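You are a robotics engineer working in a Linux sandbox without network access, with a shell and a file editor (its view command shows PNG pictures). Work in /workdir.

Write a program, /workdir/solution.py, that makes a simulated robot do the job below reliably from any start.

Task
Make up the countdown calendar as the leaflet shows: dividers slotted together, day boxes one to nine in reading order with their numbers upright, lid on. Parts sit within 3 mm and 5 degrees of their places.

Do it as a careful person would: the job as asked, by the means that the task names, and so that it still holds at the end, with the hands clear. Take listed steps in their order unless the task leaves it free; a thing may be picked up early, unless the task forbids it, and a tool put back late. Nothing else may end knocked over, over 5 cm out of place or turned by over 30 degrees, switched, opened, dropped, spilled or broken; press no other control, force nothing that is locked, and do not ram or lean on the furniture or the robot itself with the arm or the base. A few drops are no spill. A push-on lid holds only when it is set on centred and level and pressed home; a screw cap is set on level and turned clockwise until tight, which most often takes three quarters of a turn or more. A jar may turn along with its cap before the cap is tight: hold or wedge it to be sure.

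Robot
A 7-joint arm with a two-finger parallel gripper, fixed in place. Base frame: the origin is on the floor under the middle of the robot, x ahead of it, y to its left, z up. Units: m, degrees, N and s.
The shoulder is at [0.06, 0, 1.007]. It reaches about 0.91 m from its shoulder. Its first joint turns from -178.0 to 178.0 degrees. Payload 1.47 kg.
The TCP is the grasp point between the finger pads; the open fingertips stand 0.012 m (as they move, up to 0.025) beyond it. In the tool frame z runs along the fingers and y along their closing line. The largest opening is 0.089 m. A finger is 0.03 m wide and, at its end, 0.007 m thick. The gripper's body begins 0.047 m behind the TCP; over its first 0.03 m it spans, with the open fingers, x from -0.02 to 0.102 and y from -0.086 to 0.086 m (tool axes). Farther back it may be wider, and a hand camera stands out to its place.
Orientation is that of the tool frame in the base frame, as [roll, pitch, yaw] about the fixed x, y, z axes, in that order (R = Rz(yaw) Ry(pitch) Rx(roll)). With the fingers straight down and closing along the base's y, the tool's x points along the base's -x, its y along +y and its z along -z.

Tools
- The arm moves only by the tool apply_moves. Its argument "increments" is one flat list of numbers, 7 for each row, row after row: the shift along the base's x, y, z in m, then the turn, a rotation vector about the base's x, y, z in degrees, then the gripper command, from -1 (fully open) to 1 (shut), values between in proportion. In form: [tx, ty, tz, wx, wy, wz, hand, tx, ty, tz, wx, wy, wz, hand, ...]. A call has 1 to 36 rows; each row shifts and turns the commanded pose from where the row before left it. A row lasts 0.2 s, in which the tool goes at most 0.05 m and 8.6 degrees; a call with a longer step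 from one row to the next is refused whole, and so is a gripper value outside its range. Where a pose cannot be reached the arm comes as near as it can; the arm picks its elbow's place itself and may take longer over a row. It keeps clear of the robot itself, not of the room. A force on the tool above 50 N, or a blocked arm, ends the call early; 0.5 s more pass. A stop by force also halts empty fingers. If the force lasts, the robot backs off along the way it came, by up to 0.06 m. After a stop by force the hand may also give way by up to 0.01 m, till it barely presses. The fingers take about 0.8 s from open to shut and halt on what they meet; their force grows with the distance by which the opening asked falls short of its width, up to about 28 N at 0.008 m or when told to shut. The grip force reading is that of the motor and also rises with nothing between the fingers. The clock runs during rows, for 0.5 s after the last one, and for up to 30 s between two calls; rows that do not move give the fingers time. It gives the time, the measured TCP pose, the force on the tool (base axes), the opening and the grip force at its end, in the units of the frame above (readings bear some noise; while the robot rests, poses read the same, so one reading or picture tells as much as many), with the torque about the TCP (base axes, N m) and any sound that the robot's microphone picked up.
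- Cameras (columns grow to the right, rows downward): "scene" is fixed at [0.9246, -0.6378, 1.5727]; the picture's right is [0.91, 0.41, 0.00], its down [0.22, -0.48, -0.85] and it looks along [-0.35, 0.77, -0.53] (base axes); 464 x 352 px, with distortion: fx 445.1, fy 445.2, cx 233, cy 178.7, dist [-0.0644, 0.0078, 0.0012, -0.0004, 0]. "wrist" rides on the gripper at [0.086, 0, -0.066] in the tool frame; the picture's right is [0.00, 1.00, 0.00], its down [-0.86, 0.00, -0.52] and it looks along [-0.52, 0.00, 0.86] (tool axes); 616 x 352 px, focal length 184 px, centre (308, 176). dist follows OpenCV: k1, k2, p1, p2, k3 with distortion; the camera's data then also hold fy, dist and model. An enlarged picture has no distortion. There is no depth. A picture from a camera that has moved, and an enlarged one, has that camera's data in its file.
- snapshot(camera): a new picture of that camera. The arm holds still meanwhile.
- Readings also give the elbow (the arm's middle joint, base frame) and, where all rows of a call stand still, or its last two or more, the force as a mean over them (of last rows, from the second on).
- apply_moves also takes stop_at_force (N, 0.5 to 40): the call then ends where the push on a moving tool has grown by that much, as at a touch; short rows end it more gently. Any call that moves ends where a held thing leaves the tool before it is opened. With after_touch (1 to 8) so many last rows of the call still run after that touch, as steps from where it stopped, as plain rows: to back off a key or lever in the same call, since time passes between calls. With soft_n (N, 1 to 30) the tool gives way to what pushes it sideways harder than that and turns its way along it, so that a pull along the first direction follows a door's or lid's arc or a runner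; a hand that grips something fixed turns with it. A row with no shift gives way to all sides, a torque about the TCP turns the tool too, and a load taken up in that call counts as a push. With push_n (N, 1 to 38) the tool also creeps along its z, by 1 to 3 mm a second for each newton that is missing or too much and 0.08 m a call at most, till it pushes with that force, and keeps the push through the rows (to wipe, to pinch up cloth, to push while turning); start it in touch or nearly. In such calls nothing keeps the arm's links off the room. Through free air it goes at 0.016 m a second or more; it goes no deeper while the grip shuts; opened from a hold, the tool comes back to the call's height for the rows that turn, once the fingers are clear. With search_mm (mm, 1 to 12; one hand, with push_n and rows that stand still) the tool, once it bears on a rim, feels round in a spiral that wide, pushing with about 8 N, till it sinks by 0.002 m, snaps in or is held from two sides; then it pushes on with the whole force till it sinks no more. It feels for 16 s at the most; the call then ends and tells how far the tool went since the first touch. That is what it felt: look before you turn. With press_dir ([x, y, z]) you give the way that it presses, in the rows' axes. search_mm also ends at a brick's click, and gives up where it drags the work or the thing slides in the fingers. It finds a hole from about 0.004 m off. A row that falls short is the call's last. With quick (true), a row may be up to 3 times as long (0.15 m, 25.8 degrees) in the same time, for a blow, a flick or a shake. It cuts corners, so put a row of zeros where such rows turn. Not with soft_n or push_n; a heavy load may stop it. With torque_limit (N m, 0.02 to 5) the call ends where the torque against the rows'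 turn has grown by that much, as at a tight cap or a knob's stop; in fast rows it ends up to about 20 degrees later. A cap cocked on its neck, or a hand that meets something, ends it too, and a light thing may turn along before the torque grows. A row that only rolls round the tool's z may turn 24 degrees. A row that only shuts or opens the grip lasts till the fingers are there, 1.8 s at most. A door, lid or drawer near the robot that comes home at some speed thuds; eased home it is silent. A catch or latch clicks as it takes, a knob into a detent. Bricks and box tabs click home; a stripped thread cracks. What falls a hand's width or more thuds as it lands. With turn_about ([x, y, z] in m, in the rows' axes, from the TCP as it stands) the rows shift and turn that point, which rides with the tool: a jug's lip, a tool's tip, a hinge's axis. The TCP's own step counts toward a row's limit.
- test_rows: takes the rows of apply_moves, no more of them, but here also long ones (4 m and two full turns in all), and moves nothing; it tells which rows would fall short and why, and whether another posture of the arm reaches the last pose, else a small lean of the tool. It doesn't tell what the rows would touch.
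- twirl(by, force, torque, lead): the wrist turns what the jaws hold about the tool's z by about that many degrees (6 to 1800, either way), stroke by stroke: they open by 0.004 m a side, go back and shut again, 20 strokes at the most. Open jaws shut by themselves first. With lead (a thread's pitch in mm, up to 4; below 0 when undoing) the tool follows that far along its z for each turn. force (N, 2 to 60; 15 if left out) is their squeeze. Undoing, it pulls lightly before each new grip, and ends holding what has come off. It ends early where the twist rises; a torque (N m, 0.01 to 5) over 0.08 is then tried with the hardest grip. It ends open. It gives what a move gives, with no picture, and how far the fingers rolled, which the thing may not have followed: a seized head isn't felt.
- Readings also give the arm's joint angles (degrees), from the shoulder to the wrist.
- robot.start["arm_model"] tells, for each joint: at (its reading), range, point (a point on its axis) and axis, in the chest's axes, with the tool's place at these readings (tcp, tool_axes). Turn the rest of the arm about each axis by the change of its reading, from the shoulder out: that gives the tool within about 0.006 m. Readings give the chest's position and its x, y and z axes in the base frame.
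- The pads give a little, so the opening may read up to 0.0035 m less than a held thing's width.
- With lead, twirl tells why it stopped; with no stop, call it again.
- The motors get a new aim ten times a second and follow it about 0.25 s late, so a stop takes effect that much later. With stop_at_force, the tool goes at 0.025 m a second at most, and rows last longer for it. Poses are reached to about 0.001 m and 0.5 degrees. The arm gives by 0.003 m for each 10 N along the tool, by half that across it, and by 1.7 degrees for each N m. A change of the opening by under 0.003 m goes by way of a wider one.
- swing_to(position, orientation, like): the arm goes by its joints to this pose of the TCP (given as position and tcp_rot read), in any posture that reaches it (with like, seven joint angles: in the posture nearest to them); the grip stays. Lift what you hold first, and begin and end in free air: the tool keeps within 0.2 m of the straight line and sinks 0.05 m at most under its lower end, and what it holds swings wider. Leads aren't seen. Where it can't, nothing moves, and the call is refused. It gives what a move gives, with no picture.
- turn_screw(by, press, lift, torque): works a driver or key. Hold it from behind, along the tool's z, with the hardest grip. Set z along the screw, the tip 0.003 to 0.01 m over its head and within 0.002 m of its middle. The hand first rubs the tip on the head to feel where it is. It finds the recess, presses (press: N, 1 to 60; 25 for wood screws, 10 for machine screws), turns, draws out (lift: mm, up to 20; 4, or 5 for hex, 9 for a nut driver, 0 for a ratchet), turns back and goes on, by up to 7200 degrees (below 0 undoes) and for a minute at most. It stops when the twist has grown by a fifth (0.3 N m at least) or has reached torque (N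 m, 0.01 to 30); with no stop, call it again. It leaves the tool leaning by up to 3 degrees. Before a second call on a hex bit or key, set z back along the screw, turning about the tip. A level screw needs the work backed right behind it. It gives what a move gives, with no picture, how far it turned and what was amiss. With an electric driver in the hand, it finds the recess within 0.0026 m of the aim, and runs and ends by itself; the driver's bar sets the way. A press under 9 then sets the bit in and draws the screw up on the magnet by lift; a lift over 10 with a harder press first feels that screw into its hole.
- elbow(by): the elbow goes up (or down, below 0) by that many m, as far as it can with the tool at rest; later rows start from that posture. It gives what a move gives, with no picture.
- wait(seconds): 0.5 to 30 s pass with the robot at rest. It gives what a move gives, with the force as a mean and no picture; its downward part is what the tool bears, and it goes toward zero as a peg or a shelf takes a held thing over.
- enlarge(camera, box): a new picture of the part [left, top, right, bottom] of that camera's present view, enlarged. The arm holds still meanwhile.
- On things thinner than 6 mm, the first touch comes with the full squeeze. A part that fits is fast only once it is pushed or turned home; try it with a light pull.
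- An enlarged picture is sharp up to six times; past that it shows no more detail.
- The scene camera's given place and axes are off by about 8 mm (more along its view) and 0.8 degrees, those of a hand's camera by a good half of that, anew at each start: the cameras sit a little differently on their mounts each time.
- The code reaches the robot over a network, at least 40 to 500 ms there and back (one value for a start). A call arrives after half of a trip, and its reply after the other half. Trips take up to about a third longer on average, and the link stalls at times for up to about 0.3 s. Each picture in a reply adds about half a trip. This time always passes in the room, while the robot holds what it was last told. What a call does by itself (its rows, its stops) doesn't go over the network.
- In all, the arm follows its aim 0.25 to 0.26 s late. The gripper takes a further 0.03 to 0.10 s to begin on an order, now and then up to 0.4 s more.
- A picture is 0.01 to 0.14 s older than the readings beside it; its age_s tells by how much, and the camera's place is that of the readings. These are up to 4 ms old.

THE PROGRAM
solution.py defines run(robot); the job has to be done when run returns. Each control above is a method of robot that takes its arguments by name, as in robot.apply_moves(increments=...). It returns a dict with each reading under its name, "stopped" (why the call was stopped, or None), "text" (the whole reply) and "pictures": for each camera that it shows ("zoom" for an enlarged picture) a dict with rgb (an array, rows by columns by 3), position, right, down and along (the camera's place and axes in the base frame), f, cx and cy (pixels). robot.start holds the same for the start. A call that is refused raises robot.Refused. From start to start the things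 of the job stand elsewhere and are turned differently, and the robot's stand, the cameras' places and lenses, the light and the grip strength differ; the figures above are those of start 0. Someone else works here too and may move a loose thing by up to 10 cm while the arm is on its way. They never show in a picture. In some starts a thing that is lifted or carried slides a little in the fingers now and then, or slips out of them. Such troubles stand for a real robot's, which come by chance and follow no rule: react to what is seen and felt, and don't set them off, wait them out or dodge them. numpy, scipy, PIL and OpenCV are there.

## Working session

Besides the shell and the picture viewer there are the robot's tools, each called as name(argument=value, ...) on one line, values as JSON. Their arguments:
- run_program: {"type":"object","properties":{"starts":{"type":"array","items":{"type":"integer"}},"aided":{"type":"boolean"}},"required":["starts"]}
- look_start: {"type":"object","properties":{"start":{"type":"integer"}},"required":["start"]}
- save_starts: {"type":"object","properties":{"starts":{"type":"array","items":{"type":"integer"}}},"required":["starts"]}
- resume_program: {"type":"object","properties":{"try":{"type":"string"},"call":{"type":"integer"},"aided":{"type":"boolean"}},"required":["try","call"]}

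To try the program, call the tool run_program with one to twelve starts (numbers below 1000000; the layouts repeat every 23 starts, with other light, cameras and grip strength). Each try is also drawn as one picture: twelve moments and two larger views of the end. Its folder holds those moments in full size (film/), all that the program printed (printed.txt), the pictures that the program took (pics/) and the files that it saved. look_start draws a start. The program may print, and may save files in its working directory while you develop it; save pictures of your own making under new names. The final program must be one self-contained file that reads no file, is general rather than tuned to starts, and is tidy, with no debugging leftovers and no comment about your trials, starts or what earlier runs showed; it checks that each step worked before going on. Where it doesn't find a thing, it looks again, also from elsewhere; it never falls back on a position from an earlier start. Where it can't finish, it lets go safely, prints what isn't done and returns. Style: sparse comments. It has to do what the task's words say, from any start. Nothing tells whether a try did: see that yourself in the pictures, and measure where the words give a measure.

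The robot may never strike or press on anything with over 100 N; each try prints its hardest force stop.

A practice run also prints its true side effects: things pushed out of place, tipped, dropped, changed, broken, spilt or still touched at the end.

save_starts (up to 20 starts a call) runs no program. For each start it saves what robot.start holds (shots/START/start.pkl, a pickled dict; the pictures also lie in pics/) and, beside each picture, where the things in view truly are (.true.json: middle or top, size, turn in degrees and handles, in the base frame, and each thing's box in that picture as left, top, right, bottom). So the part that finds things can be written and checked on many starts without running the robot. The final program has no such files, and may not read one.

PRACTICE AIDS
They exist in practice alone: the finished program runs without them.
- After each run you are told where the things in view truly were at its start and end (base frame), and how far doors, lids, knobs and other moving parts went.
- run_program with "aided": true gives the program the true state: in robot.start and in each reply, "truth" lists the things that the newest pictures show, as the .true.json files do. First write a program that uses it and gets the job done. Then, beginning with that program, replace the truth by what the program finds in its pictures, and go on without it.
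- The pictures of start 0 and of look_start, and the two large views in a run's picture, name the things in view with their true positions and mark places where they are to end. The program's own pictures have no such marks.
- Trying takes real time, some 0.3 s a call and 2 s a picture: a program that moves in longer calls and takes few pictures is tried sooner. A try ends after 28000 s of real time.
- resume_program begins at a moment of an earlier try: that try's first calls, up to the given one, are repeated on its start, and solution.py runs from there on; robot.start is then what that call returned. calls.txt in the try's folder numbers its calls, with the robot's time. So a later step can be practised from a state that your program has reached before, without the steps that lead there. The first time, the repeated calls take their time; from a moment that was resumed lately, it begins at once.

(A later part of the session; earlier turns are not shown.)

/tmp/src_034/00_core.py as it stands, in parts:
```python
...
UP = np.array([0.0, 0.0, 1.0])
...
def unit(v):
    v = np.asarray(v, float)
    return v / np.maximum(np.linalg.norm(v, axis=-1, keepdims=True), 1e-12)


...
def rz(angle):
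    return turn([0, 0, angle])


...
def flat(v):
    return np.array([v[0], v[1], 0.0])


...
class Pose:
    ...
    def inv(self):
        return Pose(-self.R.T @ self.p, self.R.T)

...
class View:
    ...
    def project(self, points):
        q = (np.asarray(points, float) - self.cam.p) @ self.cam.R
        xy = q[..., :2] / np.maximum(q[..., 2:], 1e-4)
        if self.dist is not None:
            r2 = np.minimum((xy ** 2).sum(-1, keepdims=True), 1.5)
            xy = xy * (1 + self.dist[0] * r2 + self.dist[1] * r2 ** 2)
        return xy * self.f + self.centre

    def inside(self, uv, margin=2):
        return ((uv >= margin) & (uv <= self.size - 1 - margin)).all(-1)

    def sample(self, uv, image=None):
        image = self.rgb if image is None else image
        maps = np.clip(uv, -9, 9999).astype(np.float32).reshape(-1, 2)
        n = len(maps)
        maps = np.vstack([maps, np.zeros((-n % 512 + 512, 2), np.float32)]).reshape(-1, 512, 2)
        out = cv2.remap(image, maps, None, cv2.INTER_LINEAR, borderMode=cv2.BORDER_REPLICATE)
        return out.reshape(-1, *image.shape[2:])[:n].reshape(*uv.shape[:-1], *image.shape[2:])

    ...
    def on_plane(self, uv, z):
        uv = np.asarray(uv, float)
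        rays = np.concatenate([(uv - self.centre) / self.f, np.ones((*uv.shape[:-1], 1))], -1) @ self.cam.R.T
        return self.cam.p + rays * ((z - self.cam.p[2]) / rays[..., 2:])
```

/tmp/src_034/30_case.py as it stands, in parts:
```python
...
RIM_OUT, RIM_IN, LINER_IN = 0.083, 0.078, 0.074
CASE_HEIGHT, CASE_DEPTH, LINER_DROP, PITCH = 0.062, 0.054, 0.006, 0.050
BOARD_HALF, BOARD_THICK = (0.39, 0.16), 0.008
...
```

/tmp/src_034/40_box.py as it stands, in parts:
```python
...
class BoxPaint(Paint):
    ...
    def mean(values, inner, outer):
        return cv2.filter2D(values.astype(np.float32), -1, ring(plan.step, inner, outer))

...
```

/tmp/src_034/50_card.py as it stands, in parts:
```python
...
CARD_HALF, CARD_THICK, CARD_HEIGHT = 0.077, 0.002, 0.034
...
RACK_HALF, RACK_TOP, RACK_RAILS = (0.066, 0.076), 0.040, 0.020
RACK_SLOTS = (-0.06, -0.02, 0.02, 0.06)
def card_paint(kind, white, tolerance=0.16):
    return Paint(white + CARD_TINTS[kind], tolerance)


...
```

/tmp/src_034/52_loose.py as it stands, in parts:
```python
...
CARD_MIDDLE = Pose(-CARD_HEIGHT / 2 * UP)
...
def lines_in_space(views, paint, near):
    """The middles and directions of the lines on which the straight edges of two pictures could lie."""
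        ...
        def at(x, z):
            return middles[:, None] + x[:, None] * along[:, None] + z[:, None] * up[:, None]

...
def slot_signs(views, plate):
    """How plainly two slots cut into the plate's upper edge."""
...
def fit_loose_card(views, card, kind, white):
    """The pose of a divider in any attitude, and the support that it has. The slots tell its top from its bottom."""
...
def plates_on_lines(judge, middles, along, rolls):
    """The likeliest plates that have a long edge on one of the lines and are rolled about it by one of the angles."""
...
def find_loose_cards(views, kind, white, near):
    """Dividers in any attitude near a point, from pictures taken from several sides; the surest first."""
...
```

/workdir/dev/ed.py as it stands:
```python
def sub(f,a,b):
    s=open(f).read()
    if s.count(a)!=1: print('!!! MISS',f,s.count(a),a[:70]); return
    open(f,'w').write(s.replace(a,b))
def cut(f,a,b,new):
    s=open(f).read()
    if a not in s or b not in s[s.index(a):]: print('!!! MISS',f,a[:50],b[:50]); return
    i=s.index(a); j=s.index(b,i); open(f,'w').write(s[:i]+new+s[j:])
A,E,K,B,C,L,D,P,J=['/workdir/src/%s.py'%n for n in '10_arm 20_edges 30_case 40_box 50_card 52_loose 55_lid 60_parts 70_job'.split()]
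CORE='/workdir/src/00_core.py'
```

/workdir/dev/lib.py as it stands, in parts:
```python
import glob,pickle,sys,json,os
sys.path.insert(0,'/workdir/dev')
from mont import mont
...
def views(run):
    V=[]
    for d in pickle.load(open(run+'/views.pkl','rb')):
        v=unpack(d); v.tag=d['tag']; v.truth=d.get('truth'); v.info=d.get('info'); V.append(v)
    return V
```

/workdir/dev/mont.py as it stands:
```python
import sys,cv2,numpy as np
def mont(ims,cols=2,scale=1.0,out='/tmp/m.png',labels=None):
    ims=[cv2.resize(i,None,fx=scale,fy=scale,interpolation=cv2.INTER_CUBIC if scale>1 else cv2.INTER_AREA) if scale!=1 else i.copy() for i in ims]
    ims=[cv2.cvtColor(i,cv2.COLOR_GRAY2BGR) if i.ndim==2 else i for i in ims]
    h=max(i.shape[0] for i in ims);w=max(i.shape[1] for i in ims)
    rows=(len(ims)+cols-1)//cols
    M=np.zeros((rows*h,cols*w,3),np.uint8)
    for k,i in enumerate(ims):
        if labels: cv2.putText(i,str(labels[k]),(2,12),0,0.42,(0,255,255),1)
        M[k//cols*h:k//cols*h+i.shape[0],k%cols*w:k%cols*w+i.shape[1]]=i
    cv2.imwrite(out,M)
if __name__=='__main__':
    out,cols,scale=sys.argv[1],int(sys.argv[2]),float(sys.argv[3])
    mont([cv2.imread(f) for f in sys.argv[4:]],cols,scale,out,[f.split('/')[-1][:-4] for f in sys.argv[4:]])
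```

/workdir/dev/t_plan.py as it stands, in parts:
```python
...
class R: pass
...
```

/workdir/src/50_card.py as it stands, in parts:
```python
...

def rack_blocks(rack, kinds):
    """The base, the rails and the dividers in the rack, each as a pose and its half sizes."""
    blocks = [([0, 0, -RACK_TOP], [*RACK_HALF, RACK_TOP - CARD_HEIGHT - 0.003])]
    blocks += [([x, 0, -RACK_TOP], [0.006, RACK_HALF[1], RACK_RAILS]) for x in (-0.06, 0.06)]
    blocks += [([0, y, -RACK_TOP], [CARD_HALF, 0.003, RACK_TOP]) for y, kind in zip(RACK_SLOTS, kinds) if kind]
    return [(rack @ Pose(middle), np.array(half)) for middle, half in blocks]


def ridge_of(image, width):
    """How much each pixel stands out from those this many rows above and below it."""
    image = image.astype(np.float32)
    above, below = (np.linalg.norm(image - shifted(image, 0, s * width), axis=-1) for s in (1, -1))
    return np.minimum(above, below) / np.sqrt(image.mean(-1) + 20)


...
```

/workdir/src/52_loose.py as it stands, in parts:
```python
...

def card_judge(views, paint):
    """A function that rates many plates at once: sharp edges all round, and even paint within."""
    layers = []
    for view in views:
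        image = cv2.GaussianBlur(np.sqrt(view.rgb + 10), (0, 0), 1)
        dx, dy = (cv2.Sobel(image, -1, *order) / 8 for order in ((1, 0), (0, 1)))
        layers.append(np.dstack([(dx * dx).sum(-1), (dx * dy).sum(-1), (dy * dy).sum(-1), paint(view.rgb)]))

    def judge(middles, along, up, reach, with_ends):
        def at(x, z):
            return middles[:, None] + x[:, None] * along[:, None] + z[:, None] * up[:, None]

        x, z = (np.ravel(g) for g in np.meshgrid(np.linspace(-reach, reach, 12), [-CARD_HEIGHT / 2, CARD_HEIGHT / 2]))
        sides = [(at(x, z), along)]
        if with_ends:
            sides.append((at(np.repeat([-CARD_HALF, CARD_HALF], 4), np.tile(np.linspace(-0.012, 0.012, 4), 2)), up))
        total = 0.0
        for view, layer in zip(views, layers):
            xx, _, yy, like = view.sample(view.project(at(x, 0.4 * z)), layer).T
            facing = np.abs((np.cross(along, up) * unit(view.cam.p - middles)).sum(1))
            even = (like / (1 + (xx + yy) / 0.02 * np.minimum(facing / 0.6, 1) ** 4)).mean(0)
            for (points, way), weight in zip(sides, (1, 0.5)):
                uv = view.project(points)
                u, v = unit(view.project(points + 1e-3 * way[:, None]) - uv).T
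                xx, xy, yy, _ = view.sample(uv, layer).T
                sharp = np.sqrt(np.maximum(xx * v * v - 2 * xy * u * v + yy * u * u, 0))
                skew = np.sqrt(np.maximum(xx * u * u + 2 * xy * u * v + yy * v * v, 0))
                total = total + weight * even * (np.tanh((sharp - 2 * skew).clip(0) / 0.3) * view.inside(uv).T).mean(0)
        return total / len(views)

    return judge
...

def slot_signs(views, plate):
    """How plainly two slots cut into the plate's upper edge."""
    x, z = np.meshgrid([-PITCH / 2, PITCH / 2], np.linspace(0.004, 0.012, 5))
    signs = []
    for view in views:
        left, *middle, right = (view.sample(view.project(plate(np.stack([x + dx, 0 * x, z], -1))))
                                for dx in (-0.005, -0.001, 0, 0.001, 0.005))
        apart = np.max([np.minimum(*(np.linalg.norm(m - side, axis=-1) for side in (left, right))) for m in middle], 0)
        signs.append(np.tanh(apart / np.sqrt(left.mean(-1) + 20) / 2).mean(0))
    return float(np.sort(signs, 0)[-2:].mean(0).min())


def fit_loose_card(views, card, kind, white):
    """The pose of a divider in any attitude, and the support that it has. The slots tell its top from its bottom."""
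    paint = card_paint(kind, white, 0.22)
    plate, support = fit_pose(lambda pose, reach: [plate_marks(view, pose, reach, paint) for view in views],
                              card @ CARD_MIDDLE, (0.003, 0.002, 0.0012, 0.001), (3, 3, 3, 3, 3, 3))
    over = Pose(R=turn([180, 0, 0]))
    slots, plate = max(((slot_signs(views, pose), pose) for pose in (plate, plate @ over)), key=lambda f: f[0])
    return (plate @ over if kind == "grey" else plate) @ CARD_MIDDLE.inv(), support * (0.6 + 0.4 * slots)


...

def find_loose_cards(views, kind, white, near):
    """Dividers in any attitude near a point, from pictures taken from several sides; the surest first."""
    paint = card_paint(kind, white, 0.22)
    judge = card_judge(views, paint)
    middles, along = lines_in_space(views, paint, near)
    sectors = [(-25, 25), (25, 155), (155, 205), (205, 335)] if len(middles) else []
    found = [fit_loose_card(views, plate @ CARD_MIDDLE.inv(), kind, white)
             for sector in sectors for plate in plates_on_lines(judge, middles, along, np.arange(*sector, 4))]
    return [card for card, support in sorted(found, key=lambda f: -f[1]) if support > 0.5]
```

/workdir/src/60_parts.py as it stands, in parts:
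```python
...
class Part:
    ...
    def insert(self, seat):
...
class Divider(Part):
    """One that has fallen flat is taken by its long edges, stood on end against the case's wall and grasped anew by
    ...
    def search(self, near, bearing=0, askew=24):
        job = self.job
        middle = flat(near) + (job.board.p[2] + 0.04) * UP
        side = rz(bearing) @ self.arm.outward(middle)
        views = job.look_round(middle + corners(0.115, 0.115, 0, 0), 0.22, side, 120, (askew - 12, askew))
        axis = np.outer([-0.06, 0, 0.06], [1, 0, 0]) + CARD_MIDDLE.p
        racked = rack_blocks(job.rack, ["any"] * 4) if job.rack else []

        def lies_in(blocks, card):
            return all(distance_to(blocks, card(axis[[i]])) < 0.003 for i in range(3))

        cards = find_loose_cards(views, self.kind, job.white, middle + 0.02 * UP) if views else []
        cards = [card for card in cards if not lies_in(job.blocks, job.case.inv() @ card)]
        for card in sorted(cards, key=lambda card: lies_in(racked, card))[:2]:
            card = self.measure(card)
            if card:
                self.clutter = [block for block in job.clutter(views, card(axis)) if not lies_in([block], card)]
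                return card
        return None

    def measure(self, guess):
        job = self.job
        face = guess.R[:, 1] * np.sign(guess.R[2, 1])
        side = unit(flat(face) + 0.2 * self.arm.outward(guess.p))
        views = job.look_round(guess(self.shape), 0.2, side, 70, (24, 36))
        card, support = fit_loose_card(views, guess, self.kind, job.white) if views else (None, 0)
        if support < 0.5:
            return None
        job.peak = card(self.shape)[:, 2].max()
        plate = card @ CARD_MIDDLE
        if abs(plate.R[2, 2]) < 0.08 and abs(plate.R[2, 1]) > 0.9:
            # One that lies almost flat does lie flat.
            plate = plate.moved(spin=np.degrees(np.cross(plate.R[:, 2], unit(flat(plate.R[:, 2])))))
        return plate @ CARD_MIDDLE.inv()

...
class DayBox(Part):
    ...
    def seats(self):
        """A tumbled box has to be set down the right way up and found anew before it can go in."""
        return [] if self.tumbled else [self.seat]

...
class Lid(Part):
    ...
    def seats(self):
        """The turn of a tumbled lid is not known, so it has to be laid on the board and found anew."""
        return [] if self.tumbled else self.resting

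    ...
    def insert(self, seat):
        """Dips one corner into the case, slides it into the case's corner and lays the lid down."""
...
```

```bash
cd /workdir && cat > /tmp/e.py <<'EOF'
import sys; sys.path.insert(0,'/workdir/dev')
from ed import *
sub(L,'''def card_judge(views, paint):
    """A function that rates many plates at once: sharp edges all round, and even paint within."""
''','''def in_the_open(case, points):
    """Which of these points are neither under the table top nor in the case's floor or walls."""
    x, y, z = np.moveaxis(case.inv()(points), -1, 0)
    out = np.maximum(np.abs(x), np.abs(y))
    return z + 0.004 > np.select([out < RIM_IN + 0.002, out < RIM_OUT], [-CASE_DEPTH, 0], -CASE_HEIGHT - BOARD_THICK)


def card_judge(views, paint, case):
    """A function that rates many plates at once: sharp edges all round, even paint within, and room to lie in."""
''')
sub(L,'''        return total / len(views)
''','''        return total / len(views) * in_the_open(case, at(x, z)).mean(1) ** 2
''')
cut(L,'''def slot_signs(views, plate):''','''def fit_loose_card''','''def slot_signs(views, plate):
    """How plainly two slots cut into the plate's upper edge. Views count by how squarely they face it."""
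    x, z = np.meshgrid([-PITCH / 2, PITCH / 2], np.linspace(0.004, 0.012, 5))
    signs = []
    for view in views:
        left, *middle, right = (view.sample(view.project(plate(np.stack([x + dx, 0 * x, z], -1))))
                                for dx in (-0.005, -0.001, 0, 0.001, 0.005))
        apart = np.max([np.minimum(*(np.linalg.norm(m - side, axis=-1) for side in (left, right))) for m in middle], 0)
        signs.append(np.tanh(apart / np.sqrt(left.mean(-1) + 20) / 2).mean(0))
    facing = [1e-6 + (unit(view.cam.p - plate.p) @ plate.R[:, 1]) ** 2 for view in views]
    return float(np.average(signs, 0, facing).min())


''')
sub(L,'''    slots, plate = max(((slot_signs(views, pose), pose) for pose in (plate, plate @ over)), key=lambda f: f[0])
''','''    # Dividers that cross a lower edge look like slots too.
    slots, plate = max(((slot_signs(views, pose), pose) for pose in (plate, plate @ over)),
                       key=lambda f: f[0] * (1 + 0.25 * f[1].R[2, 2]))
''')
sub(L,'def find_loose_cards(views, kind, white, near):','def find_loose_cards(views, kind, white, near, case):')
sub(L,'judge = card_judge(views, paint)','judge = card_judge(views, paint, case)')
cut(C,'def rack_blocks(rack, kinds):','def ridge_of','''def slot_blocks(rack, filled):
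    """The dividers in these slots of the rack, each as a pose and its half sizes."""
    half = np.array([CARD_HALF, 0.003, RACK_TOP])
    return [(rack @ Pose([0, y, -RACK_TOP]), half) for y, full in zip(RACK_SLOTS, filled) if full]


def rack_blocks(rack, filled):
    """The rack's base, its rails and its dividers."""
    blocks = [([0, 0, -RACK_TOP], [*RACK_HALF, RACK_TOP - CARD_HEIGHT - 0.003])]
    blocks += [([x, 0, -RACK_TOP], [0.006, RACK_HALF[1], RACK_RAILS]) for x in (-0.06, 0.06)]
    return [(rack @ Pose(middle), np.array(half)) for middle, half in blocks] + slot_blocks(rack, filled)


''')
sub(P,'''        racked = rack_blocks(job.rack, ["any"] * 4) if job.rack else []
''','''        racked = rack_blocks(job.rack, [True] * 4) if job.rack else []
        unlike = slot_blocks(job.rack, [kind not in (None, self.kind) for kind in job.racked])
''')
sub(P,'''job.white, middle + 0.02 * UP) if views else []
        cards = [card for card in cards if not lies_in(job.blocks, job.case.inv() @ card)]
''','''job.white, middle + 0.02 * UP, job.case) if views else []
        cards = [card for card in cards if not (lies_in(job.blocks, job.case.inv() @ card) or lies_in(unlike, card))]
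''')
sub(P,'''        card, support = fit_loose_card(views, guess, self.kind, job.white) if views else (None, 0)
''','''        shifts = (0, 0.004, -0.004, 0.008, -0.008) if views else ()
        fits = (fit_loose_card(views, guess @ Pose([x, 0, 0]), self.kind, job.white) for x in shifts)
        card, support = max(fits, key=lambda f: f[1], default=(None, 0))
''')
EOF
python3 /tmp/e.py; grep -n "BOARD_THICK\|RIM_IN" src/30_case.py | head -4; cat > dev/t_search.py <<'EOF'
import sys,re; sys.path.insert(0,'/workdir/dev')
from lib import *
for run in sorted(glob.glob('runs/%s*'%sys.argv[1]))[int(sys.argv[2])::2]:
    V=views(run); i=0; line_=[]
    while i<len(V)-2:
        g=V[i:i+3]
        if not all(v.tag.endswith('search') for v in g): i+=1; continue
        i+=3
        kind='grey' if 'grey' in g[-1].info['part'] else 'brown'; white=g[-1].info['white']; case=Pose(*g[-1].info['case'])
        T=[t for v in g for t in v.truth if t['name']=='divider']
        near=np.mean([v.on_plane(np.array([v.size/2]),0.788)[0] for v in g],0)+0.02*UP
        cards=find_loose_cards(g,kind,white,near,case)
        errs=[min(np.linalg.norm(t['centre']-c(CARD_MIDDLE.p)) for t in T) for c in cards[:3]]
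        s='%d:'%(i-1)+(''.join('+' if e<0.005 else 'x' for e in errs) or '-')
        m=[v for v in V[i:i+3] if v.tag.endswith('measure')]
        good=[c for c,e in zip(cards,errs) if e<0.005 and len(m)>1 and m[0].inside(m[0].project(c(Divider.shape))).all()]
        if good:
            fits=[fit_loose_card(m,good[0]@Pose([x,0,0]),kind,white) for x in (0,.004,-.004,.008,-.008)]
            e=lambda c:1e3*min(np.linalg.norm(t['centre']-c(CARD_MIDDLE.p)) for t in T)
            s+='(%.1f %.1f)'%(e(fits[0][0]),e(max(fits,key=lambda f:f[1])[0]))
        line_.append(s)
    print(run[5:],' '.join(line_),flush=True)
EOF
export OMP_NUM_THREADS=1; python3 dev/t_search.py 044 0 > /tmp/o1 & python3 dev/t_search.py 044 1 > /tmp/o2; wait; cat /tmp/o1 /tmp/o2; grep -H "search nothing\|fell_home True" runs/044_*/log.txt | awk '{print $1,$2,$3,$4}' | sed 's/runs.044_start//; s/.log.txt://; s/search nothing//' | paste -sd';'
```

```text
4:RIM_OUT, RIM_IN, LINER_IN = 0.083, 0.078, 0.074
6:BOARD_HALF, BOARD_THICK = (0.39, 0.16), 0.008
36:    band, side, length = 0.0055 / step, (RIM_OUT + RIM_IN) / 2 / step, int(0.14 / step) | 1
61:    for half, sign in ((RIM_OUT, 1), (RIM_IN, -1)):
044_start68 16:++(0.2 0.2) 26:+(0.9 0.9) 40:+++(0.4 0.4) 47:+++(1.1 1.1) 59:++x(3.1 3.1) 67:++(2.6 6.4) 75:+++(1.3 1.3)
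044_start70 16:+(1.1 1.1) 25:xxx 35:++(1.1 1.1) 42:++(0.8 0.8) 49:++(0.5 0.5) 56:++(0.3 0.3) 63:++(0.2 0.2) 70:++(0.9 0.9)
044_start72 15:+++(1.0 1.0) 28:+++(0.8 0.8) 42:+++ 51:+x+(1.0 1.0) 58:++x(0.5 0.5) 72:+++(0.3 0.3)
044_start74 15:++(1.0 1.0) 25:+++(0.9 0.9) 35:+++(1.1 1.1) 48:++x 58:++(1.1 1.1) 71:xxx 74:xxx 81:- 84:xxx 88:xxx 94:xx
044_start76 15:+++(0.7 0.7) 25:+++(0.4 0.4) 39:+++(1.1 1.1) 46:+++(0.6 0.6) 53:+++(0.3 0.3) 60:+++(0.8 0.8) 67:+++(0.2 0.2) 74:+++(0.4 0.4)
044_start69 15:++x(0.8 0.8) 25:+++(0.7 0.7) 39:++x(1.0 1.0) 53:++x 62:+x+
044_start71 16:+(1.7 1.7) 25:+++(0.9 0.9) 35:+++(0.9 0.9) 49:++x(0.7 0.7)
044_start73 15:++x(0.5 0.5) 25:++x(1.3 1.3) 35:+++(0.4 0.4) 45:++x 51:+++(1.0 1.0)
044_start75 15:+++(1.3 1.3)
044_start77 15:++x(1.1 1.9) 25:+++(1.0 1.0) 35:+++ 44:+++(0.7 0.7) 54:++x(0.6 0.6)
69  V59;70 fell_home True ;71 fell_home True ;72  V48;73  V48;74  V71;74  V77;74  V81;74  V84;74  V91;74  V94;77  V41
```

```bash
cd /workdir && cat > /tmp/t.py <<'EOF'
import sys,re; sys.path.insert(0,'/workdir/dev')
from lib import *
for run,ks in (('74',(71,74,81,84,88,94)),('70',(25,))):
  V=views('runs/044_start'+run)
  for k in ks:
    g=V[k-2:k+1]; kind='grey' if 'grey' in g[-1].info['part'] else 'brown'; white=g[-1].info['white']; case=Pose(*g[-1].info['case'])
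    T=[t for t in g[0].truth if t['name']=='divider']
    near=np.mean([v.on_plane(np.array([v.size/2]),0.788)[0] for v in g],0)+0.02*UP
    print(run,k,[(case.inv()(t['centre'])*1e3).round().tolist() for t in T] if k<72 else '')
    judge=card_judge(g,card_paint(kind,white,.22),case)
    for c in find_loose_cards(g,kind,white,near,case)[:7]:
        p=c@CARD_MIDDLE; print('   ',(case.inv()(p.p)*1e3).round(),'tilt %.0f'%c.tilt,'sup %.2f'%fit_loose_card(g,c,kind,white)[1],judge(p.p[None],p.R[None,:,0],p.R[None,:,2],0.071,True))
EOF
python3 /tmp/t.py
```

```text
74 71 [[-0.0, 25.0, -37.0], [0.0, -25.0, -37.0], [-26.0, 0.0, -37.0], [24.0, -0.0, -10.0]]
    [-12.  -1.   2.] tilt 95 sup 0.60 [0.71]
    [ 78.  -0. -19.] tilt 177 sup 0.28 [1.]
    [ 18.  -3. -10.] tilt 26 sup 0.56 [0.76]
74 74 
    [-21.  -3. -36.] tilt 167 sup 0.70 [0.83]
    [-21.   7. -35.] tilt 15 sup 0.68 [0.82]
    [-23.   8. -27.] tilt 167 sup 0.62 [0.81]
    [  3.  84. -29.] tilt 179 sup 0.60 [0.88]
    [-23.  -0. -28.] tilt 165 sup 0.54 [0.69]
    [-20.  -5. -38.] tilt 167 sup 0.68 [0.84]
74 81 
74 84 
    [-21.   7. -35.] tilt 15 sup 0.67 [0.91]
    [-23.   7. -28.] tilt 167 sup 0.63 [0.81]
    [-24.  -1. -26.] tilt 15 sup 0.62 [0.68]
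    [ -2.  83. -24.] tilt 4 sup 0.57 [0.21]
    [ -1.  83. -19.] tilt 179 sup 0.50 [0.47]
    [ 12. -60.  19.] tilt 67 sup 0.51 [0.55]
74 88 
    [-13.  -5.   2.] tilt 93 sup 0.64 [0.68]
    [ 77.  -1. -19.] tilt 177 sup 0.32 [1.]
    [-12.  -1.   3.] tilt 85 sup 0.59 [0.81]
    [ 78.   1. -13.] tilt 4 sup 0.58 [0.91]
    [18. -3. -6.] tilt 31 sup 0.53 [0.7]
    [ 83.   1. -18.] tilt 178 sup 0.51 [0.25]
74 94 
    [-21.   7. -38.] tilt 12 sup 0.62 [0.79]
    [-22.   7. -34.] tilt 12 sup 0.59 [0.85]
70 25 [[-0.0, 25.0, -37.0], [-216.0, 106.0, -39.0], [-216.0, -14.0, -39.0], [-215.0, 66.0, -39.0]]
    [-216.  106.  -46.] tilt 2 sup 0.57 [0.99]
    [-216.  106.  -29.] tilt 0 sup 0.51 [0.69]
    [-216.  106.  -47.] tilt 1 sup 0.57 [0.99]
```

```bash
cd /workdir && cat > /tmp/e.py <<'EOF'
import sys; sys.path.insert(0,'/workdir/dev')
from ed import *
sub(L,'''def in_the_open(case, points):''','''def lines_over(seat):
    """The lines on which the top edge of a divider could lie that is stuck in the grooves over this seat."""
    height, angle = (np.ravel(g)[:, None] for g in np.meshgrid(np.arange(0, 0.05, 0.001), np.radians(range(-30, 31))))
    return seat.p + height * UP, np.cos(angle) * seat.R[:, 0] + np.sin(angle) * UP


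def in_the_open(case, points):''')
s=open(L).read(); i=s.index('def find_loose_cards')
open(L,'w').write(s[:i]+'''def find_loose_cards(views, kind, white, near, case, seat):
    """Dividers in any attitude near a point, from pictures taken from several sides; the surest first."""
    paint = card_paint(kind, white, 0.22)
    judge = card_judge(views, paint, case)
    middles, along = lines_in_space(views, paint, near)
    sectors = [(-25, 25), (25, 155), (155, 205), (205, 335)] if len(middles) else []
    plates = [plate for sector in sectors for plate in plates_on_lines(judge, middles, along, np.arange(*sector, 4))]
    if np.linalg.norm(flat(seat.p - near)) < 0.06:
        plates += plates_on_lines(judge, *lines_over(seat), [90])
    found = [fit_loose_card(views, plate @ CARD_MIDDLE.inv(), kind, white) for plate in plates]
    return [card for card, support in sorted(found, key=lambda f: -f[1]) if support > 0.5]
''')
sub(P,'''        cards = find_loose_cards(views, self.kind, job.white, middle + 0.02 * UP, job.case) if views else []
''','''        seat = job.case @ self.seats[0]
        cards = find_loose_cards(views, self.kind, job.white, middle + 0.02 * UP, job.case, seat) if views else []
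''')
sub('/workdir/dev/t_search.py','''        cards=find_loose_cards(g,kind,white,near,case)
''','''        n=sum(int(k)<i for k in re.findall(r'== .* view (\\d+)',open(run+'/log.txt').read()))
        seat=case@Pose(R=rz(0 if kind=='brown' else 90))@Pose([0,(1 if n%2 else -1)*PITCH/2,CARD_HEIGHT-CASE_DEPTH])
        if np.linalg.norm(flat(seat.p-near))>0.06: continue
        cards=find_loose_cards(g,kind,white,near,case,seat)
''')
EOF
python3 /tmp/e.py; export OMP_NUM_THREADS=1; python3 dev/t_search.py 044 0 > /tmp/o1 & python3 dev/t_search.py 044 1 > /tmp/o2; wait; cat /tmp/o1 /tmp/o2; cat dev/t_plan.py | head -40
```

```text
044_start68 16:+++(0.2 0.2) 26:+(0.9 0.9) 40:+++(0.4 0.4) 59:+++(3.1 3.1) 67:+++(2.6 6.4) 75:+++(1.0 5.4)
044_start70 16:++(2.6 2.6) 35:++(1.1 1.1) 42:++(0.8 0.8) 49:++(0.5 0.5) 56:++(0.3 0.3) 63:++(0.2 0.2) 70:++(0.9 0.9)
044_start72 58:++x(0.5 0.5)
044_start74 35:+++(1.1 1.1) 58:++(1.1 1.1) 71:+xx 74:xx+ 81:+ 84:x+x 88:+xx 94:+xx
044_start76 15:+++(0.7 0.7)
044_start69 15:+++(0.8 0.8) 25:+++(0.7 0.7) 39:++x(1.0 1.0)
044_start71 16:++(1.7 1.7)
044_start73 15:++x(0.5 0.5)
044_start75 
044_start77 15:++x(1.1 1.9)
from lib import *
import time
class R: pass
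for s in map(int,sys.argv[1:]):
    r=R(); r.start=pickle.load(open(f'/workdir/shots/{s}/start.pkl','rb'))
    d=json.load(open(f'/workdir/shots/{s}/pics/000_scene.true.json')); T=[v for v in d.values() if isinstance(v,list) and v and isinstance(v[0],dict) and 'centre' in v[0]][0]
    j=Job(r); j.white=np.zeros(2); j.find_board(); j.board.p[2]=0.748
    c=[t for t in T if t['name']=='calendar case'][0]; j.case=Pose([*c['centre'][:2],0.81],rz(c['yaw']))
    out=[];t0=time.time()
    def test(part,pose):
        try: g=j.choose_grasp(part,pose)
        except Setback: return 'X'
        lean=np.degrees(np.arccos(-g.R[2,2]))
        return '%d%s'%(round(lean),'' if j.seat_for(part,g.inv()) is not None else '!')
    D=sorted([t for t in T if t['name']=='divider'],key=lambda t:j.board.inv()(t['centre'])[1])
    parts=[Divider(j,k,sd) for k in('brown','grey') for sd in(1,-1)]
    for p,k in zip(parts,(1,3,0,2)):
        if len(D)==4: out.append(test(p,Pose([*D[k]['centre'][:2],0.788],rz(D[k]['yaw']))))
        j.blocks+=p.blocks
    out.append('|')
    B=[t for t in T if t['name']=='day box']
    res=[[] for _ in B]
    for n in (1,3,5,7,9):
        p=DayBox(j,n)
        for k,t in enumerate(B): res[k].append(test(p,Pose([*t['centre'][:2],t['centre'][2]+.0098],rz(t['yaw']))))
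        j.blocks+=p.blocks
    out+=[x[0] if len(set(x))==1 else '/'.join(x) for x in res]
    L=[t for t in T if t['name']=='calendar lid']
    out+=['|']+[test(Lid(j),Pose([*t['centre'][:2],0.753],rz(t['yaw']))) for t in L]
    print(s,'case r=%.2f yaw%d'%(np.hypot(j.case.p[0]-.06,j.case.p[1]),wrap(j.case.yaw-j.board.yaw)),' '.join(out),'%.0fs'%(time.time()-t0),flush=True)
```

```bash
cd /workdir; wc -l src/*.py solution.py; ls runs | tail -5; ls dev
```

```text
   138 src/00_core.py
   243 src/10_arm.py
   174 src/20_edges.py
   137 src/30_case.py
   219 src/40_box.py
   134 src/50_card.py
   156 src/52_loose.py
   148 src/55_lid.py
   498 src/60_parts.py
   521 src/70_job.py
  2341 solution.py
  4709 total
044_start73
044_start74
044_start75
044_start76
044_start77
ba.py
backup
build.sh
calib2.pkl
cards.py
collect1.py
collect2.py
ed.py
exp1.py
fine.py
geo.py
harness.py
lg.sh
lib.py
mk_over.py
mont.py
moved.py
stats.py
t_box.py
t_case.py
t_lean.py
t_leanlid.py
t_lid.py
t_loose.py
t_plan.py
t_rack.py
t_rack2.py
t_search.py
t_slides.py
t_slot.py
t_spot.py
t_tumble.py
unused.py
v.py
x_base.py
x_card.py
x_drop.py
x_flat.py
x_flip.py
x_home.py
x_lid.py
x_rel.py
x_slip.py
x_tumble.py
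```

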